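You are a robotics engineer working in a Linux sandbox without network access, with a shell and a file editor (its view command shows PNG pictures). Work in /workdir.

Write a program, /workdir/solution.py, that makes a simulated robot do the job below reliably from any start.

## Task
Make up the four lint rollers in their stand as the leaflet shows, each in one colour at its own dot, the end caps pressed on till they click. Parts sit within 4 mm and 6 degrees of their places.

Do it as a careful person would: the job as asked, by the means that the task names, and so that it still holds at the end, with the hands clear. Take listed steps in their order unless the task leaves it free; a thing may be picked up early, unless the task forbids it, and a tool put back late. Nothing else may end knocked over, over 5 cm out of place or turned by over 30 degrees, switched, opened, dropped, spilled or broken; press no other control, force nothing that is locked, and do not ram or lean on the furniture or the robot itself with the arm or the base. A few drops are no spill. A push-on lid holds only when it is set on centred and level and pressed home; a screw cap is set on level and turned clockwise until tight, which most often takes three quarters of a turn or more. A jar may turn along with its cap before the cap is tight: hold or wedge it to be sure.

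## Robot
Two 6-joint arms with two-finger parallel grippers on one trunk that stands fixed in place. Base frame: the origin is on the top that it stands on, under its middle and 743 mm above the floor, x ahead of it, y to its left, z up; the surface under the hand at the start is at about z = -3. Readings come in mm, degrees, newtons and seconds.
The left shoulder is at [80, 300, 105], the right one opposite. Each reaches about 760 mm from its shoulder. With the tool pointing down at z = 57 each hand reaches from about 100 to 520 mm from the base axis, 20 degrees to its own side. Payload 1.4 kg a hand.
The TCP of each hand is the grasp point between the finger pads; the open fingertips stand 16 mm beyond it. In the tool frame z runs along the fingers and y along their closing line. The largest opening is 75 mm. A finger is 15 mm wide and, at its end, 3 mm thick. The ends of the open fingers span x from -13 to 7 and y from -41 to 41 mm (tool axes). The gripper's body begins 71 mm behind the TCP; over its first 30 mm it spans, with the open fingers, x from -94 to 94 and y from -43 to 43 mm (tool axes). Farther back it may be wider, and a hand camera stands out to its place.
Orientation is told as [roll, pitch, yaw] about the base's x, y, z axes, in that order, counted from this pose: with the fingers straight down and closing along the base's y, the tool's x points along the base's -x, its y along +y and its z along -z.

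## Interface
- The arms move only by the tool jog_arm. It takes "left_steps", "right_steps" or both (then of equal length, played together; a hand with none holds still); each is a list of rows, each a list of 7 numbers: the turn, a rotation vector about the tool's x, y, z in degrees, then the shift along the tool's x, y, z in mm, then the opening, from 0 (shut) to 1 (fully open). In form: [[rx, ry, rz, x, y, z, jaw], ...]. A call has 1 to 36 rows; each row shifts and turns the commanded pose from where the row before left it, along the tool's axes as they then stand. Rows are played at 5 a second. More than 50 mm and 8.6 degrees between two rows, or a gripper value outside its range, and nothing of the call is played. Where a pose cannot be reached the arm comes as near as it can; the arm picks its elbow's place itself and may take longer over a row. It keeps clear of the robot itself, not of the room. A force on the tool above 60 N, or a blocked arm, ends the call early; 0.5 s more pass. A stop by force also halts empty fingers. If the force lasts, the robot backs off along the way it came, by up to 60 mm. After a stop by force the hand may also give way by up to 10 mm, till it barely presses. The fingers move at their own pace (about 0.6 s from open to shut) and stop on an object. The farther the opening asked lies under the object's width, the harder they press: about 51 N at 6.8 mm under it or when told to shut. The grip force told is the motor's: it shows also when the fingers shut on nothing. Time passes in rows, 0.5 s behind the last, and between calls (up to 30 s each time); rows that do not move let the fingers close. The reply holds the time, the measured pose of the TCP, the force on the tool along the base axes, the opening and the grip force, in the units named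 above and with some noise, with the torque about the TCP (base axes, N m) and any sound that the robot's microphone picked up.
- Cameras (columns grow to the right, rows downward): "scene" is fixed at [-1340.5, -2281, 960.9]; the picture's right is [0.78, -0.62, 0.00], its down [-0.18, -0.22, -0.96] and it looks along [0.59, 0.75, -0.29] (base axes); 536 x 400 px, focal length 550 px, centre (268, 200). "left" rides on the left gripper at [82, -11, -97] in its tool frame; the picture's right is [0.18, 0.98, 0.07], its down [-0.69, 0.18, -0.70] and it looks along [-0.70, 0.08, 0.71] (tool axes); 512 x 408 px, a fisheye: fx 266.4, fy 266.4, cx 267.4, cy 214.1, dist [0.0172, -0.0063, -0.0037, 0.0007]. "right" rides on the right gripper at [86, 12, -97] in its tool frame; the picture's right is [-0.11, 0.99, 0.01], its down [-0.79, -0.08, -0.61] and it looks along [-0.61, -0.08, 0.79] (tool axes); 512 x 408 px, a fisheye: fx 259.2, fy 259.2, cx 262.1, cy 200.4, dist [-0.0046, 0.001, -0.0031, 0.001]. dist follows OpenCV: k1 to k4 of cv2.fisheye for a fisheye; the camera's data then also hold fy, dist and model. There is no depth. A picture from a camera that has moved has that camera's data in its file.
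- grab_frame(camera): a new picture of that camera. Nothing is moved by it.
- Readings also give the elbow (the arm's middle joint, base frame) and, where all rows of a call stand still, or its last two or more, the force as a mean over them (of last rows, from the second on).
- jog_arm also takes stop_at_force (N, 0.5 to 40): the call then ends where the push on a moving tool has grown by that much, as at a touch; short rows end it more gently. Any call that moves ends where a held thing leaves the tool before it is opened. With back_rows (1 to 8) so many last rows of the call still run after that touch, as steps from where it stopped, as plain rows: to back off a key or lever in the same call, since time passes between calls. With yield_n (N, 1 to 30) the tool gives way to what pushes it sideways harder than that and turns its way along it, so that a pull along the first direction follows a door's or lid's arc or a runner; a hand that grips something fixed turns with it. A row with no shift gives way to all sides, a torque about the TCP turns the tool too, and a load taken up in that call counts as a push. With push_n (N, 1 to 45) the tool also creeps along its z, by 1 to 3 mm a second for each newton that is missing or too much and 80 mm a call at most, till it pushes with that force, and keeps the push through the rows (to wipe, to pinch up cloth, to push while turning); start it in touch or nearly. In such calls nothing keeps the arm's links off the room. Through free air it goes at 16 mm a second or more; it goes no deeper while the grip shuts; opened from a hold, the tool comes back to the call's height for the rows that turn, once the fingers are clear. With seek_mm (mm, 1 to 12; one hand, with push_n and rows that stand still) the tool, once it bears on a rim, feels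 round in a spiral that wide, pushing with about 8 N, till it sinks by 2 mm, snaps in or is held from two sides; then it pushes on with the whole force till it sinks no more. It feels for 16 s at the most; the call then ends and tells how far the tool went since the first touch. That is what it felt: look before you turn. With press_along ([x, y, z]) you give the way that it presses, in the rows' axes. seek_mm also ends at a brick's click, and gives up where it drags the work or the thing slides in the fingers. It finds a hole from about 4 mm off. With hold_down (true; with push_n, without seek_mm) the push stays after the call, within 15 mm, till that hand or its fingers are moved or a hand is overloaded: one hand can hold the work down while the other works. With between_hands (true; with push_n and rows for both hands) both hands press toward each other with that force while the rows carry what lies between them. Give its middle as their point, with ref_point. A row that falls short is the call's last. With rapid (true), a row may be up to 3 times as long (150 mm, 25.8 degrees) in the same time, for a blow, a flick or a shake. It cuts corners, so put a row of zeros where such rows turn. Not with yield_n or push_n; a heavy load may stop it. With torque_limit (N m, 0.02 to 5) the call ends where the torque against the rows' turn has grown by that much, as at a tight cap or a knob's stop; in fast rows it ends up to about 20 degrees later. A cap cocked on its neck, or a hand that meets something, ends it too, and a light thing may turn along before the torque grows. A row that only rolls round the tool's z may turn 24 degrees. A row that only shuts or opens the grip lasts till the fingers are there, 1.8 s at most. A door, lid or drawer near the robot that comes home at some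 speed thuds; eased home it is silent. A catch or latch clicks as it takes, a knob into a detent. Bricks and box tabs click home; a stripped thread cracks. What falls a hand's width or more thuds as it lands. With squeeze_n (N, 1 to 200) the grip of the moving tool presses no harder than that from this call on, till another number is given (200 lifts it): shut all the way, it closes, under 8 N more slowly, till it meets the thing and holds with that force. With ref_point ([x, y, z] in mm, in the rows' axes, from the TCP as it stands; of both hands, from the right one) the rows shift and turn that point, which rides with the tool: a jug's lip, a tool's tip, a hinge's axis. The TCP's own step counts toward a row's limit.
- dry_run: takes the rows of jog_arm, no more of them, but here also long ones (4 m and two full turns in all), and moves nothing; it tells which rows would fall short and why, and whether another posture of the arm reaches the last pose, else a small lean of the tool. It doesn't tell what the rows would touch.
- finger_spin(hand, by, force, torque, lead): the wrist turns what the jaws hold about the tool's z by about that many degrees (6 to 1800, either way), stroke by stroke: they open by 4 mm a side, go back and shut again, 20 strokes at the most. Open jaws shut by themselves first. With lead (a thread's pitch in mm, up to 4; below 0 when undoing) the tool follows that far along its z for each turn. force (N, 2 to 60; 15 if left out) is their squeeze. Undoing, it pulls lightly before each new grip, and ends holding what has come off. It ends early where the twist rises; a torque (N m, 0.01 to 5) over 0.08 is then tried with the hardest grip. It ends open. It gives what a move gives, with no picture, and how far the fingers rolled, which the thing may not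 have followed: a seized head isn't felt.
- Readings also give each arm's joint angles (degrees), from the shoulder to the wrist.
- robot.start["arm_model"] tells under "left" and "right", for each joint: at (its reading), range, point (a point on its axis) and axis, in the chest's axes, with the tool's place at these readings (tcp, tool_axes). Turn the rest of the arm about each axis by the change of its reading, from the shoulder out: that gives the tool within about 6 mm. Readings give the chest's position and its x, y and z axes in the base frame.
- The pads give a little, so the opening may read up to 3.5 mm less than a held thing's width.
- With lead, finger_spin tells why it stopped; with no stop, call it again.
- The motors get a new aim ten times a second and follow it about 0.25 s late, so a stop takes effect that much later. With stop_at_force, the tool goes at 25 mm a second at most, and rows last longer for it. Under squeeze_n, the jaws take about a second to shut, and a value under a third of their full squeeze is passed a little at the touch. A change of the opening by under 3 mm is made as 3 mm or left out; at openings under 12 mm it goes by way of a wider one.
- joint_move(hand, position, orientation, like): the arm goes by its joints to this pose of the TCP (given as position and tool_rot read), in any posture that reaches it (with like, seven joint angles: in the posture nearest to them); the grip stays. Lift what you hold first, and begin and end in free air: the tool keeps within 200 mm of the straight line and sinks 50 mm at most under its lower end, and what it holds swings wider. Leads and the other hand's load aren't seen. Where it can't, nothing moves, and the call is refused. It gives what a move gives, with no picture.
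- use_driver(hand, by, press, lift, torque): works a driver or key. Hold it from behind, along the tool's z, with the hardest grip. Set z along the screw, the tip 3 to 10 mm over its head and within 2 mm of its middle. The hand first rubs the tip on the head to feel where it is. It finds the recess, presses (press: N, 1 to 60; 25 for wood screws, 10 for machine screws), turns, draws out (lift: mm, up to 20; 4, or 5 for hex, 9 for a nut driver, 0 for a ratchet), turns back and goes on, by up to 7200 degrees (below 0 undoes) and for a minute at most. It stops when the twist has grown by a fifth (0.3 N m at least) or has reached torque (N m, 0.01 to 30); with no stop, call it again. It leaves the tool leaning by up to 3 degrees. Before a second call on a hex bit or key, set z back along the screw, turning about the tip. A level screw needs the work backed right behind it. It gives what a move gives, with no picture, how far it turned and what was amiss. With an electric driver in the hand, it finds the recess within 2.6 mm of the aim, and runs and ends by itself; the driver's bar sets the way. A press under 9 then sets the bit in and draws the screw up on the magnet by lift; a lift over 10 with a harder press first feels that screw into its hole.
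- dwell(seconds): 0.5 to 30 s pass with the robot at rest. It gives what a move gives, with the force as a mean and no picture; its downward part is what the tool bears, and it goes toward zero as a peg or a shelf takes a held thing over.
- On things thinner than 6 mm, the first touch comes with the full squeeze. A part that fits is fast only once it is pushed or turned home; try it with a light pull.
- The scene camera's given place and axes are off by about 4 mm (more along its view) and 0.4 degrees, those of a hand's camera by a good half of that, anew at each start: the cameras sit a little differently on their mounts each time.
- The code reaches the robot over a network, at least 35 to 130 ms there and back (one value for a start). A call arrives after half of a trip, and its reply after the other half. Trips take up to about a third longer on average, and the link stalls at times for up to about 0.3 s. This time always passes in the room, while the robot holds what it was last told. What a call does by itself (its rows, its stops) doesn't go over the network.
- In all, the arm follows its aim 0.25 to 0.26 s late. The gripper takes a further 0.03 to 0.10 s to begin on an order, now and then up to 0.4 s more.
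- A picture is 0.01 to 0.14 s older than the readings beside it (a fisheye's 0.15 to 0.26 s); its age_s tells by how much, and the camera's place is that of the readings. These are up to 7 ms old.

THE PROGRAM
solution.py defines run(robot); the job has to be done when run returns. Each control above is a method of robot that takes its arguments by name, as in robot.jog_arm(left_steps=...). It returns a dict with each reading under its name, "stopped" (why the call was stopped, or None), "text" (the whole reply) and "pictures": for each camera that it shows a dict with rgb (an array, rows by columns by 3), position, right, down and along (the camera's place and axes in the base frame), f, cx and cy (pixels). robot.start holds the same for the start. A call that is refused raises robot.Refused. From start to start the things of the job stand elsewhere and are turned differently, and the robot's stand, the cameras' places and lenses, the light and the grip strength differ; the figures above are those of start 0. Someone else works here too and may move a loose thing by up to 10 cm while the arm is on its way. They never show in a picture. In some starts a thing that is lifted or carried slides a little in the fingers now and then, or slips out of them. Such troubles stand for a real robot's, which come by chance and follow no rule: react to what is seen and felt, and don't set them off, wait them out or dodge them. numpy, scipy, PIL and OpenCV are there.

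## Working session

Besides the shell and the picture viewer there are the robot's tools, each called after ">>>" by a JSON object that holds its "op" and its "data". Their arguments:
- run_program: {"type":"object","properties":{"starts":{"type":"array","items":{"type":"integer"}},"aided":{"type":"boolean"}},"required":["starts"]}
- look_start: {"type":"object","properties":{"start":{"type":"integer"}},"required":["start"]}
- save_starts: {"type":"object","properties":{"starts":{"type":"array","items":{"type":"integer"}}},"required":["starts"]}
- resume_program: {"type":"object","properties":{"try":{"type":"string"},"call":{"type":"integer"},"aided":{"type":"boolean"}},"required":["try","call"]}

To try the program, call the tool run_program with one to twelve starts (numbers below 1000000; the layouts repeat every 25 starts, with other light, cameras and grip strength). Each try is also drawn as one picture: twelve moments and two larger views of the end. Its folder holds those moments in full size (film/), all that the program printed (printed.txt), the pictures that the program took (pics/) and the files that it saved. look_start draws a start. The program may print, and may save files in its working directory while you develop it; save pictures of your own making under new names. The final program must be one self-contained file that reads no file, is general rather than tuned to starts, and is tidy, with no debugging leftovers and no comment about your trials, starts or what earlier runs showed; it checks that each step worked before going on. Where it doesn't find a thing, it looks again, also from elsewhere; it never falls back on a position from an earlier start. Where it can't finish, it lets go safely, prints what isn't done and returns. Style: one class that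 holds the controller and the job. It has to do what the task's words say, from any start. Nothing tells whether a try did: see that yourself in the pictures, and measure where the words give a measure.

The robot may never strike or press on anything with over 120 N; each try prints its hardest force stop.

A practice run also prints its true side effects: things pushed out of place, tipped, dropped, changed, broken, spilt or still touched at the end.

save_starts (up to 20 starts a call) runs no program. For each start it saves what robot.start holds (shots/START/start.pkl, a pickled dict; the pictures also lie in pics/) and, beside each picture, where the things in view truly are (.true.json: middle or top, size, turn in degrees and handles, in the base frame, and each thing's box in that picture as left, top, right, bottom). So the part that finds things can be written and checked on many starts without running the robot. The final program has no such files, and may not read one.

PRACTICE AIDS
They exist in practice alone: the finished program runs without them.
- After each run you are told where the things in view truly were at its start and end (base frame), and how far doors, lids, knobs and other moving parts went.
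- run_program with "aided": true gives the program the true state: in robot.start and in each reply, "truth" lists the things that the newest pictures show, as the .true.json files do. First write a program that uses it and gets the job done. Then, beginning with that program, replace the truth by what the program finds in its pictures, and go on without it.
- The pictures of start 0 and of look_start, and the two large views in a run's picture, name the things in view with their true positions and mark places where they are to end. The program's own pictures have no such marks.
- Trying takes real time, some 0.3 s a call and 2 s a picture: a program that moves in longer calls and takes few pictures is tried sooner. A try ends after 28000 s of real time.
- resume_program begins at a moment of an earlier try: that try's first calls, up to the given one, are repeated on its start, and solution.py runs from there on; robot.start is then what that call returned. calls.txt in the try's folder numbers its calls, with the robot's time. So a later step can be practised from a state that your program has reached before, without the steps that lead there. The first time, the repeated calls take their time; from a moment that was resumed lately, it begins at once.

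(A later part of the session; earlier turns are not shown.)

>>> {"op": "run_program", "data": {"starts": [81,26,29,30,32,33,35,38]}}

```text
start 81: the program ran to its end; ended at 3617 s after 2250 calls; force stops 0; side effects: none; picture: runs/032_start81/film.png
truly, at the start (base frame, mm): roller stand middle [185.0, -184.0, 15.0], turned -99.0 degrees; orange roller handle middle [233.0, -518.0, 19.0], turned -89.0 degrees; orange guard ring middle [367.0, -239.0, 0.0], turned -85.0 degrees; sticky refill middle [303.0, 54.0, 43.0], turned 35.0 degrees; blue roller handle middle [231.0, -417.0, 19.0], turned -89.0 degrees; blue guard ring middle [259.0, 207.0, 0.0], turned 63.0 degrees; roller core middle [186.0, 119.0, 43.0], turned 169.0 degrees; sticky refill middle [87.0, 143.0, 43.0], turned -98.0 degrees; green roller handle middle [233.0, -568.0, 19.0], turned -89.0 degrees; green guard ring middle [331.0, -39.0, 0.0], turned -57.0 degrees; roller core middle [111.0, 5.0, 43.0], turned -2.0 degrees; sticky refill middle [389.0, 54.0, 43.0], turned -148.0 degrees; red roller handle middle [232.0, -467.0, 19.0], turned -89.0 degrees; red guard ring middle [297.0, -260.0, 0.0], turned -71.0 degrees; roller core middle [424.0, 192.0, 43.0], turned -133.0 degrees; sticky refill middle [533.0, 54.0, 43.0], turned 169.0 degrees
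truly, at the end (base frame, mm): roller stand middle [204.0, -183.0, 15.0], turned -92.0 degrees; orange roller handle middle [216.0, -71.0, 107.0], turned -63.0 degrees; orange guard ring middle [215.0, -71.0, 98.0], turned -58.0 degrees; sticky refill middle [213.0, -146.0, 151.0], turned -98.0 degrees; blue roller handle middle [213.0, -146.0, 107.0], turned 98.0 degrees; blue guard ring middle [214.0, -146.0, 98.0], turned 48.0 degrees; green roller handle middle [210.0, -221.0, 107.0], turned -10.0 degrees; green guard ring middle [210.0, -221.0, 98.0], turned -98.0 degrees; roller core middle [215.0, -70.0, 151.0], turned -41.0 degrees; sticky refill middle [215.0, -70.0, 151.0], turned -27.0 degrees; red roller handle middle [208.0, -297.0, 107.0], turned -174.0 degrees; red guard ring middle [208.0, -296.0, 98.0], turned -13.0 degrees; roller core middle [208.0, -298.0, 151.0], turned -166.0 degrees; sticky refill middle [210.0, -222.0, 151.0], turned 163.0 degrees; orange end cap middle [267.0, -98.0, 8.0], turned 166.0 degrees; blue end cap middle [213.0, -146.0, 208.0], turned -134.0 degrees
Setback: the red handle has slipped out of the fingers
Setback: the blue handle has slipped out of the fingers
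Setback: the blue handle does not go on
Setback: the blue handle does not go on
Setback: the green ring has slipped out of the fingers
Setback: the red ring has slipped out of the fingers
Setback: the grey core has slipped out of the fingers
Setback: the grey core has slipped out of the fingers
Setback: the fingers did not close on the grey core
Setback: the fingers did not close on the grey core
Setback: the fingers did not close on the grey core
Setback: the grey core is not where it was
Setback: the grey core has slipped out of the fingers
Setback: the grey core is not where it was
Setback: the grey core is not where it was
Setback: the grey core is not where it was
Setback: the grey refill has slipped out of the fingers
Setback: the grey refill has slipped out of the fingers
Setback: the grey refill has slipped out of the fingers
Setback: stopped in row 5 (right hand): the held thing left the tool; the commanded pose is now the measured one
Setback: list index out of range
Setback: the orange cap has slipped out of the fingers
Setback: the green cap has slipped out of the fingers
Setback: the blue cap has slipped out of the fingers
Setback: the orange cap is not where it was
Setback: the left arm finds no free way
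Setback: the left arm finds no free way
Setback: the right arm finds no free way
Setback: the orange cap is not where it was
Setback: the right arm finds no free way
Setback: the right arm finds no free way
Setback: the orange cap is not where it was
Setback: too many tries ocap
All four rollers are made up.

start 26: the program ran to its end; ended at 2756 s after 1709 calls; force stops 0; side effects: roller core2 on the floor; roller refill3 on the floor; roller core2 was dropped, not set down; roller core3 was dropped, not set down; roller core1 was dropped, not set down; roller handle3 was dropped, not set down; picture: runs/032_start26/film.png
truly, at the start (base frame, mm): roller stand middle [211.0, -31.0, 20.0], turned 89.0 degrees; orange roller handle middle [286.0, -417.0, 25.0], turned -92.0 degrees; orange guard ring middle [316.0, -201.0, 4.0], turned -111.0 degrees; roller core middle [529.0, 203.0, 51.0], turned 5.0 degrees; sticky refill middle [341.0, 130.0, 51.0], turned 90.0 degrees; blue roller handle middle [291.0, -307.0, 25.0], turned -92.0 degrees; blue guard ring middle [363.0, -31.0, 4.0], turned -93.0 degrees; roller core middle [150.0, 241.0, 51.0], turned -60.0 degrees; sticky refill middle [277.0, 287.0, 51.0], turned 62.0 degrees; green roller handle middle [283.0, -470.0, 25.0], turned -92.0 degrees; green guard ring middle [339.0, 53.0, 4.0], turned -103.0 degrees; roller core middle [322.0, 214.0, 51.0], turned -91.0 degrees; sticky refill middle [391.0, 368.0, 51.0], turned -40.0 degrees; red roller handle middle [288.0, -362.0, 25.0], turned -92.0 degrees; red guard ring middle [343.0, -118.0, 4.0], turned -30.0 degrees; roller core middle [109.0, -55.0, 51.0], turned 135.0 degrees
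truly, at the end (base frame, mm): roller stand middle [211.0, -31.0, 20.0], turned 89.0 degrees; orange roller handle middle [201.0, -154.0, 120.0], turned -31.0 degrees; orange guard ring middle [201.0, -155.0, 110.0], turned -90.0 degrees; sticky refill middle [206.0, 93.0, 168.0], turned -34.0 degrees; blue roller handle middle [202.0, -72.0, 120.0], turned -51.0 degrees; blue guard ring middle [202.0, -73.0, 110.0], turned -129.0 degrees; roller core middle [204.0, 9.0, 168.0], turned -144.0 degrees; sticky refill middle [322.0, 331.0, 23.0], turned 131.0 degrees; green roller handle middle [204.0, 10.0, 120.0], turned -48.0 degrees; green guard ring middle [204.0, 10.0, 110.0], turned -73.0 degrees; roller core middle [481.0, 1035.0, -722.0], turned 9.0 degrees; sticky refill middle [199.0, -155.0, 168.0], turned 52.0 degrees; red roller handle middle [205.0, 93.0, 120.0], turned -44.0 degrees; red guard ring middle [205.0, 92.0, 110.0], turned 5.0 degrees; roller core middle [206.0, 93.0, 168.0], turned 66.0 degrees; orange end cap middle [201.0, -154.0, 231.0], turned -111.0 degrees
Setback: the red handle has slipped out of the fingers
Setback: the hand does not get to the red handle
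Setback: the blue handle has slipped out of the fingers
Setback: the hand does not get to the blue handle
Setback: the red ring has slipped out of the fingers
Setback: the green ring has slipped out of the fingers
Setback: the blue ring has slipped out of the fingers
Setback: the grey core has slipped out of the fingers
Setback: the grey core has slipped out of the fingers
Setback: the grey core has slipped out of the fingers
Setback: the grey core has slipped out of the fingers
Setback: list index out of range
Setback: the grey refill has slipped out of the fingers
Setback: the grey refill has slipped out of the fingers
Setback: list index out of range
Setback: the orange cap has slipped out of the fingers
Setback: the red cap has slipped out of the fingers
Setback: the orange cap lies the other way round
All four rollers are made up.

start 29: the program ran to its end; ended at 2838 s after 1726 calls; force stops 0; side effects: none; picture: runs/032_start29/film.png
truly, at the start (base frame, mm): roller stand middle [279.0, -98.0, 17.0], turned -93.0 degrees; orange roller handle middle [345.0, -414.0, 22.0], turned -89.0 degrees; orange guard ring middle [362.0, -228.0, 2.0], turned -94.0 degrees; roller core middle [418.0, 96.0, 46.0], turned -6.0 degrees; sticky refill middle [84.0, 81.0, 46.0], turned -43.0 degrees; blue roller handle middle [342.0, -312.0, 22.0], turned -88.0 degrees; roller core middle [347.0, 289.0, 46.0], turned -72.0 degrees; sticky refill middle [121.0, 185.0, 46.0], turned 134.0 degrees; green roller handle middle [343.0, -475.0, 22.0], turned -95.0 degrees; green guard ring middle [223.0, 155.0, 2.0], turned 165.0 degrees; roller core middle [676.0, 122.0, 46.0], turned -134.0 degrees; sticky refill middle [503.0, 159.0, 46.0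], turned 79.0 degrees; red roller handle middle [343.0, -364.0, 22.0], turned -89.0 degrees; red guard ring middle [391.0, -58.0, 2.0], turned -129.0 degrees; roller core middle [314.0, 221.0, 46.0], turned -59.0 degrees; sticky refill middle [595.0, 145.0, 46.0], turned -22.0 degrees
truly, at the end (base frame, mm): roller stand middle [279.0, -98.0, 17.0], turned -93.0 degrees; orange roller handle middle [294.0, 17.0, 111.0], turned 61.0 degrees; orange guard ring middle [294.0, 16.0, 102.0], turned -91.0 degrees; sticky refill middle [293.0, 15.0, 156.0], turned 53.0 degrees; blue roller handle middle [289.0, -60.0, 111.0], turned -175.0 degrees; blue guard ring middle [289.0, -61.0, 102.0], turned 31.0 degrees; sticky refill middle [285.0, -137.0, 156.0], turned 98.0 degrees; green roller handle middle [285.0, -137.0, 111.0], turned -88.0 degrees; green guard ring middle [285.0, -137.0, 102.0], turned 90.0 degrees; roller core middle [702.0, 193.0, 15.0], turned -38.0 degrees; sticky refill middle [280.0, -215.0, 156.0], turned 73.0 degrees; red roller handle middle [280.0, -214.0, 111.0], turned 71.0 degrees; red guard ring middle [281.0, -214.0, 102.0], turned -87.0 degrees; sticky refill middle [615.0, 63.0, 46.0], turned -12.0 degrees; orange end cap middle [294.0, 17.0, 214.0], turned 36.0 degrees; blue end cap middle [452.0, -159.0, 5.0], turned 152.0 degrees
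Setback: the orange handle has slipped out of the fingers
Setback: the orange handle is not where it was
Setback: the blue handle has slipped out of the fingers
Setback: the green handle has slipped out of the fingers
Setback: the red handle has slipped out of the fingers
Setback: the orange ring has slipped out of the fingers
Setback: the red ring has slipped out of the fingers
Setback: the blue ring has slipped out of the fingers
Setback: the green ring has slipped out of the fingers
Setback: the grey core has slipped out of the fingers
Setback: the grey core has slipped out of the fingers
Setback: the grey core has slipped out of the fingers
Setback: the left arm was held up on its way
Setback: list index out of range
Setback: the grey refill has slipped out of the fingers
Setback: the grey refill has slipped out of the fingers
Setback: the red cap has slipped out of the fingers
Setback: the green cap has slipped out of the fingers
Setback: the orange cap has slipped out of the fingers
Setback: stopped in row 8 (left hand): the held thing left the tool; the commanded pose is now the measured one
All four rollers are made up.

start 30: the program ran to its end; ended at 857 s after 650 calls; force stops 0; side effects: roller guard0 is still touched; picture: runs/032_start30/film.png
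truly, at the start (base frame, mm): roller stand middle [260.0, -114.0, 15.0], turned -90.0 degrees; orange roller handle middle [274.0, -436.0, 20.0], turned -98.0 degrees; orange guard ring middle [355.0, -211.0, 1.0], turned 30.0 degrees; roller core middle [306.0, 292.0, 43.0], turned 123.0 degrees; sticky refill middle [584.0, 199.0, 43.0], turned -175.0 degrees; blue roller handle middle [288.0, -340.0, 20.0], turned -98.0 degrees; blue guard ring middle [377.0, -58.0, 1.0], turned -132.0 degrees; roller core middle [439.0, 339.0, 43.0], turned -80.0 degrees; sticky refill middle [385.0, 239.0, 43.0], turned 39.0 degrees; green roller handle middle [267.0, -487.0, 20.0], turned -98.0 degrees; green guard ring middle [485.0, 255.0, 1.0], turned 164.0 degrees; roller core middle [133.0, 2.0, 43.0], turned -151.0 degrees; sticky refill middle [445.0, 132.0, 43.0], turned -17.0 degrees; red roller handle middle [281.0, -388.0, 20.0], turned -98.0 degrees; red guard ring middle [381.0, -140.0, 1.0], turned -87.0 degrees; roller core middle [196.0, 123.0, 43.0], turned -22.0 degrees
truly, at the end (base frame, mm): roller stand middle [260.0, -114.0, 15.0], turned -90.0 degrees; orange roller handle middle [268.0, -3.0, 105.0], turned -134.0 degrees; orange guard ring middle [260.0, 5.0, 234.0], turned 81.0 degrees; sticky refill middle [584.0, 199.0, 43.0], turned -175.0 degrees; blue roller handle middle [268.0, -77.0, 105.0], turned -24.0 degrees; blue guard ring middle [268.0, -77.0, 97.0], turned 146.0 degrees; roller core middle [439.0, 339.0, 43.0], turned -80.0 degrees; sticky refill middle [385.0, 239.0, 43.0], turned 39.0 degrees; green roller handle middle [267.0, -151.0, 105.0], turned -96.0 degrees; green guard ring middle [485.0, 255.0, 1.0], turned 164.0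 degrees; roller core middle [133.0, 2.0, 43.0], turned -151.0 degrees; sticky refill middle [445.0, 132.0, 43.0], turned -17.0 degrees; red roller handle middle [267.0, -225.0, 105.0], turned 58.0 degrees; red guard ring middle [267.0, -225.0, 97.0], turned -31.0 degrees; roller core middle [196.0, 123.0, 43.0], turned -22.0 degrees; sticky refill middle [289.0, 123.0, 43.0], turned -111.0 degrees
wn the orange ring
Setback: there is no place to set down the orange ring
Setback: there is no place to set down the orange ring
Setback: there is no place to set down the orange ring
Setback: there is no place to set down the orange ring
Setback: there is no place to set down the orange ring
Setback: there is no place to set down the orange ring
Setback: there is no place to set down the orange ring
Setback: there is no place to set down the orange ring
Setback: there is no place to set down the orange ring
Setback: there is no place to set down the orange ring
Setback: there is no place to set down the orange ring
Setback: there is no place to set down the orange ring
Setback: there is no place to set down the orange ring
Setback: there is no place to set down the orange ring
Setback: there is no place to set down the orange ring
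Setback: there is no place to set down the orange ring
Setback: there is no place to set down the orange ring
Setback: there is no place to set down the orange ring
Setback: there is no place to set down the orange ring
Setback: there is no place to set down the orange ring
Setback: there is no place to set down the orange ring
Setback: there is no place to set down the orange ring
Setback: there is no place to set down the orange ring
Setback: there is no place to set down the orange ring
Setback: there is no place to set down the orange ring
Setback: there is no place to set down the orange ring
Setback: there is no place to set down the orange ring
Setback: there is no place to set down the orange ring
Setback: there is no place to set down the orange ring
Setback: there is no place to set down the orange ring
Setback: there is no place to set down the orange ring
Setback: there is no place to set down the orange ring
Setback: there is no place to set down the orange ring
Setback: there is no place to set down the orange ring
Setback: there is no place to set down the orange ring
Setback: there is no place to set down the orange ring
Setback: there is no place to set down the orange ring
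Setback: there is no place to set down the orange ring
Setback: there is no place to set down the orange ring
Setback: there is no place to set down the orange ring
While clearing away: there is no place to set down the orange ring
While clearing away: there is no place to set down the orange ring
Not done: no ring at orange, green; no core at red, orange, green, blue; no refill at red, orange, green, blue; no cap at red, orange, green, blue

start 32: the program ran to its end; ended at 3347 s after 2242 calls; force stops 0; side effects: none; picture: runs/032_start32/film.png
truly, at the start (base frame, mm): roller stand middle [199.0, -76.0, 12.0], turned 124.0 degrees; orange roller handle middle [396.0, -379.0, 16.0], turned -80.0 degrees; orange guard ring middle [388.0, -200.0, -2.0], turned -70.0 degrees; roller core middle [156.0, 161.0, 39.0], turned -86.0 degrees; sticky refill middle [368.0, 47.0, 39.0], turned 53.0 degrees; blue roller handle middle [380.0, -285.0, 16.0], turned -80.0 degrees; blue guard ring middle [376.0, -50.0, -2.0], turned -101.0 degrees; roller core middle [274.0, 285.0, 39.0], turned -37.0 degrees; sticky refill middle [593.0, 188.0, 39.0], turned 165.0 degrees; green roller handle middle [404.0, -425.0, 16.0], turned -80.0 degrees; green guard ring middle [304.0, 158.0, -2.0], turned -30.0 degrees; sticky refill middle [476.0, 193.0, 39.0], turned -65.0 degrees; red roller handle middle [388.0, -332.0, 16.0], turned -80.0 degrees; red guard ring middle [394.0, -132.0, -2.0], turned 65.0 degrees; roller core middle [514.0, 277.0, 39.0], turned 66.0 degrees; sticky refill middle [422.0, 155.0, 39.0], turned -55.0 degrees
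truly, at the end (base frame, mm): roller stand middle [199.0, -76.0, 12.0], turned 124.0 degrees; orange roller handle middle [253.0, -170.0, 100.0], turned 34.0 degrees; orange guard ring middle [253.0, -169.0, 91.0], turned -118.0 degrees; sticky refill middle [132.0, 9.0, 142.0], turned -5.0 degrees; blue roller handle middle [213.0, -110.0, 100.0], turned -12.0 degrees; blue guard ring middle [213.0, -110.0, 91.0], turned 43.0 degrees; sticky refill middle [212.0, -110.0, 142.0], turned 80.0 degrees; green roller handle middle [173.0, -50.0, 100.0], turned -113.0 degrees; green guard ring middle [173.0, -49.0, 91.0], turned -55.0 degrees; sticky refill middle [173.0, -50.0, 142.0], turned -34.0 degrees; red roller handle middle [133.0, 10.0, 100.0], turned 24.0 degrees; red guard ring middle [133.0, 10.0, 91.0], turned 121.0 degrees; roller core middle [132.0, 10.0, 142.0], turned 177.0 degrees; sticky refill middle [253.0, -171.0, 142.0], turned -28.0 degrees; orange end cap middle [253.0, -170.0, 196.0], turned 13.0 degrees; blue end cap middle [213.0, -110.0, 196.0], turned 143.0 degrees
Setback: the orange handle has slipped out of the fingers
Setback: the red handle has slipped out of the fingers
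Setback: the green handle has slipped out of the fingers
Setback: the blue handle has slipped out of the fingers
Setback: a pose is out of the left arm's reach
Setback: the blue handle is not where it was
Setback: a pose is out of the left arm's reach
Setback: the blue ring has slipped out of the fingers
Setback: the orange ring has slipped out of the fingers
Setback: the green ring has slipped out of the fingers
Setback: the red ring has slipped out of the fingers
Setback: the grey core has slipped out of the fingers
Setback: the grey core has slipped out of the fingers
Setback: the grey refill has slipped out of the fingers
Setback: the grey refill has slipped out of the fingers
Setback: the green cap has slipped out of the fingers
Setback: the red cap has slipped out of the fingers
Setback: the blue cap has slipped out of the fingers
Setback: the orange cap has slipped out of the fingers
Setback: the red cap can't be brought to its seat as it is held
Setback: the red cap lies the other way round
Setback: the red cap does not go on
Setback: the red cap does not go on
Setback: the red cap lies the other way round
Setback: the red cap lies the other way round
Setback: the red cap does not go on
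Setback: too many tries rcap
All four rollers are made up.

start 33: the program ran to its end; ended at 2531 s after 1682 calls; force stops 0; side effects: none; picture: runs/032_start33/film.png
truly, at the start (base frame, mm): roller stand middle [279.0, -134.0, 17.0], turned -95.0 degrees; orange roller handle middle [282.0, -474.0, 21.0], turned -91.0 degrees; orange guard ring middle [359.0, -248.0, 1.0], turned -123.0 degrees; roller core middle [461.0, 64.0, 46.0], turned 95.0 degrees; sticky refill middle [133.0, -137.0, 47.0], turned -148.0 degrees; blue roller handle middle [284.0, -368.0, 21.0], turned -91.0 degrees; blue guard ring middle [229.0, 112.0, 1.0], turned -37.0 degrees; roller core middle [446.0, 131.0, 46.0], turned 73.0 degrees; sticky refill middle [547.0, 202.0, 47.0], turned 74.0 degrees; green roller handle middle [281.0, -525.0, 21.0], turned -91.0 degrees; green guard ring middle [348.0, 131.0, 1.0], turned 36.0 degrees; roller core middle [389.0, -86.0, 46.0], turned -37.0 degrees; sticky refill middle [546.0, 99.0, 47.0], turned -110.0 degrees; red roller handle middle [283.0, -422.0, 21.0], turned -91.0 degrees; red guard ring middle [399.0, -184.0, 1.0], turned -102.0 degrees; roller core middle [286.0, 207.0, 46.0], turned 15.0 degrees
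truly, at the end (base frame, mm): roller stand middle [279.0, -134.0, 17.0], turned -95.0 degrees; orange roller handle middle [298.0, -18.0, 113.0], turned -74.0 degrees; orange guard ring middle [299.0, -18.0, 103.0], turned -156.0 degrees; roller core middle [298.0, -18.0, 158.0], turned -178.0 degrees; sticky refill middle [277.0, -251.0, 158.0], turned -159.0 degrees; blue roller handle middle [291.0, -96.0, 113.0], turned -57.0 degrees; blue guard ring middle [291.0, -96.0, 103.0], turned -91.0 degrees; sticky refill middle [283.0, -174.0, 158.0], turned 3.0 degrees; green roller handle middle [283.0, -174.0, 113.0], turned -132.0 degrees; green guard ring middle [283.0, -174.0, 103.0], turned 8.0 degrees; sticky refill middle [478.0, -96.0, 19.0], turned -113.0 degrees; red roller handle middle [276.0, -252.0, 113.0], turned -40.0 degrees; red guard ring middle [276.0, -253.0, 103.0], turned -38.0 degrees; sticky refill middle [291.0, -97.0, 158.0], turned -125.0 degrees; orange end cap middle [411.0, -28.0, 4.0], turned 108.0 degrees; blue end cap middle [291.0, -96.0, 218.0], turned 52.0 degrees
Setback: the orange handle has slipped out of the fingers
Setback: the green handle has slipped out of the fingers
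Setback: the green handle is not where it was
Setback: the red ring is not where it was
Setback: the red ring has slipped out of the fingers
Setback: the grey core has slipped out of the fingers
Setback: the grey core has slipped out of the fingers
Setback: the grey core has slipped out of the fingers
Setback: the grey refill has slipped out of the fingers
Setback: the grey refill has slipped out of the fingers
Setback: list index out of range
Setback: the green cap has slipped out of the fingers
Setback: the blue cap has slipped out of the fingers
Setback: the red cap has slipped out of the fingers
Setback: stopped in row 11 (right hand): the held thing left the tool; the commanded pose is now the measured one
Setback: the red cap lies the other way round
Setback: the red cap lies the other way round
All four rollers are made up.

start 35: the program ran to its end; ended at 3146 s after 1958 calls; force stops 0; side effects: none; picture: runs/032_start35/film.png
truly, at the start (base frame, mm): roller stand middle [248.0, -102.0, 15.0], turned -91.0 degrees; orange roller handle middle [291.0, -426.0, 19.0], turned -84.0 degrees; orange guard ring middle [438.0, -146.0, 0.0], turned -70.0 degrees; roller core middle [342.0, 94.0, 44.0], turned 84.0 degrees; sticky refill middle [305.0, 210.0, 44.0], turned -175.0 degrees; blue roller handle middle [284.0, -324.0, 19.0], turned -84.0 degrees; blue guard ring middle [156.0, -198.0, 0.0], turned -170.0 degrees; roller core middle [217.0, 196.0, 44.0], turned 93.0 degrees; sticky refill middle [400.0, 183.0, 44.0], turned -111.0 degrees; green roller handle middle [285.0, -469.0, 19.0], turned -77.0 degrees; roller core middle [470.0, 122.0, 44.0], turned -140.0 degrees; sticky refill middle [569.0, 122.0, 44.0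], turned 125.0 degrees; red roller handle middle [285.0, -375.0, 19.0], turned -84.0 degrees; red guard ring middle [261.0, 123.0, 0.0], turned -36.0 degrees; roller core middle [392.0, 294.0, 44.0], turned -162.0 degrees; sticky refill middle [540.0, 251.0, 44.0], turned 18.0 degrees
truly, at the end (base frame, mm): roller stand middle [248.0, -102.0, 15.0], turned -91.0 degrees; orange roller handle middle [259.0, 13.0, 108.0], turned 165.0 degrees; orange guard ring middle [259.0, 12.0, 99.0], turned -41.0 degrees; sticky refill middle [254.0, -140.0, 153.0], turned -175.0 degrees; blue roller handle middle [257.0, -64.0, 108.0], turned -152.0 degrees; blue guard ring middle [257.0, -64.0, 99.0], turned -154.0 degrees; sticky refill middle [254.0, -217.0, 153.0], turned -112.0 degrees; green roller handle middle [255.0, -141.0, 108.0], turned -103.0 degrees; green guard ring middle [256.0, -141.0, 99.0], turned 89.0 degrees; sticky refill middle [417.0, 118.0, 18.0], turned 174.0 degrees; red roller handle middle [254.0, -218.0, 108.0], turned -132.0 degrees; red guard ring middle [253.0, -217.0, 99.0], turned -44.0 degrees; roller core middle [536.0, 207.0, 13.0], turned 89.0 degrees; sticky refill middle [258.0, 11.0, 153.0], turned -57.0 degrees; orange end cap middle [259.0, 13.0, 211.0], turned 36.0 degrees; blue end cap middle [428.0, -243.0, 3.0], turned -41.0 degrees
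Setback: the orange handle has slipped out of the fingers
Setback: the blue handle has slipped out of the fingers
Setback: the green handle has slipped out of the fingers
Setback: the green handle is not where it was
Setback: the red handle has slipped out of the fingers
Setback: the blue ring has slipped out of the fingers
Setback: the green ring has slipped out of the fingers
Setback: the red ring has slipped out of the fingers
Setback: the orange ring has slipped out of the fingers
Setback: the red ring is not where it was
Setback: the grey core has slipped out of the fingers
Setback: the grey core has slipped out of the fingers
Setback: list index out of range
Setback: the grey refill has slipped out of the fingers
Setback: the grey refill has slipped out of the fingers
Setback: the orange cap has slipped out of the fingers
Setback: the red cap has slipped out of the fingers
Setback: the green cap has slipped out of the fingers
Setback: the red cap lies the other way round
Setback: the red cap lies the other way round
Setback: the red cap lies the other way round
Setback: the red cap does not go on
Setback: the red cap lies the other way round
Setback: the red cap lies the other way round
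Setback: the red cap lies the other way round
Setback: too many tries rcap
Setback: the green cap lies the other way round
Setback: the green cap lies the other way round
Setback: the green cap lies the other way round
Setback: the green cap lies the other way round
All four rollers are made up.

start 38: the program ran to its end; ended at 2520 s after 1554 calls; force stops 0; side effects: roller refill0 was dropped, not set down; roller handle0 was dropped, not set down; roller refill1 was dropped, not set down; roller refill3 was dropped, not set down; roller refill2 was dropped, not set down; picture: runs/032_start38/film.png
truly, at the start (base frame, mm): roller stand middle [180.0, -80.0, 17.0], turned 118.0 degrees; orange roller handle middle [316.0, -437.0, 21.0], turned -88.0 degrees; orange guard ring middle [378.0, -234.0, 2.0], turned -72.0 degrees; roller core middle [427.0, 87.0, 46.0], turned 28.0 degrees; sticky refill middle [421.0, 272.0, 46.0], turned -23.0 degrees; blue roller handle middle [313.0, -336.0, 21.0], turned -88.0 degrees; blue guard ring middle [363.0, -88.0, 2.0], turned -87.0 degrees; roller core middle [315.0, 111.0, 46.0], turned 34.0 degrees; sticky refill middle [581.0, 206.0, 46.0], turned -179.0 degrees; green roller handle middle [318.0, -489.0, 21.0], turned -88.0 degrees; green guard ring middle [348.0, 22.0, 2.0], turned -53.0 degrees; roller core middle [251.0, 113.0, 46.0], turned 22.0 degrees; sticky refill middle [385.0, 199.0, 46.0], turned 175.0 degrees; red roller handle middle [314.0, -386.0, 21.0], turned -88.0 degrees; red guard ring middle [342.0, -159.0, 2.0], turned -110.0 degrees; roller core middle [259.0, 190.0, 46.0], turned -15.0 degrees
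truly, at the end (base frame, mm): roller stand middle [180.0, -79.0, 17.0], turned 118.0 degrees; orange roller handle middle [227.0, -186.0, 111.0], turned -115.0 degrees; orange guard ring middle [227.0, -186.0, 102.0], turned 153.0 degrees; sticky refill middle [118.0, 19.0, 156.0], turned 115.0 degrees; blue roller handle middle [191.0, -118.0, 111.0], turned -176.0 degrees; blue guard ring middle [192.0, -118.0, 102.0], turned 177.0 degrees; sticky refill middle [226.0, -187.0, 156.0], turned 94.0 degrees; green roller handle middle [155.0, -49.0, 111.0], turned 83.0 degrees; green guard ring middle [156.0, -49.0, 102.0], turned -78.0 degrees; sticky refill middle [155.0, -50.0, 156.0], turned -160.0 degrees; red roller handle middle [120.0, 19.0, 111.0], turned -17.0 degrees; red guard ring middle [120.0, 19.0, 102.0], turned 166.0 degrees; roller core middle [119.0, 19.0, 156.0], turned 98.0 degrees; sticky refill middle [192.0, -118.0, 156.0], turned 145.0 degrees; orange end cap middle [227.0, -186.0, 214.0], turned -25.0 degrees; blue end cap middle [191.0, -118.0, 214.0], turned 162.0 degrees
Setback: the orange handle has slipped out of the fingers
Setback: the green handle has slipped out of the fingers
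Setback: the blue handle has slipped out of the fingers
Setback: the orange ring has slipped out of the fingers
Setback: the blue ring has slipped out of the fingers
Setback: the red ring has slipped out of the fingers
Setback: the grey core has slipped out of the fingers
Setback: the grey core has slipped out of the fingers
Setback: the grey core has slipped out of the fingers
Setback: the grey core is not where it was
Setback: the grey refill has slipped out of the fingers
Setback: the grey refill has slipped out of the fingers
Setback: the grey refill has slipped out of the fingers
Setback: the grey refill has slipped out of the fingers
Setback: the orange cap has slipped out of the fingers
Setback: the green cap has slipped out of the fingers
Setback: the red cap has slipped out of the fingers
Setback: the red cap lies the other way round
Setback: the red cap lies the other way round
All four rollers are made up.
```

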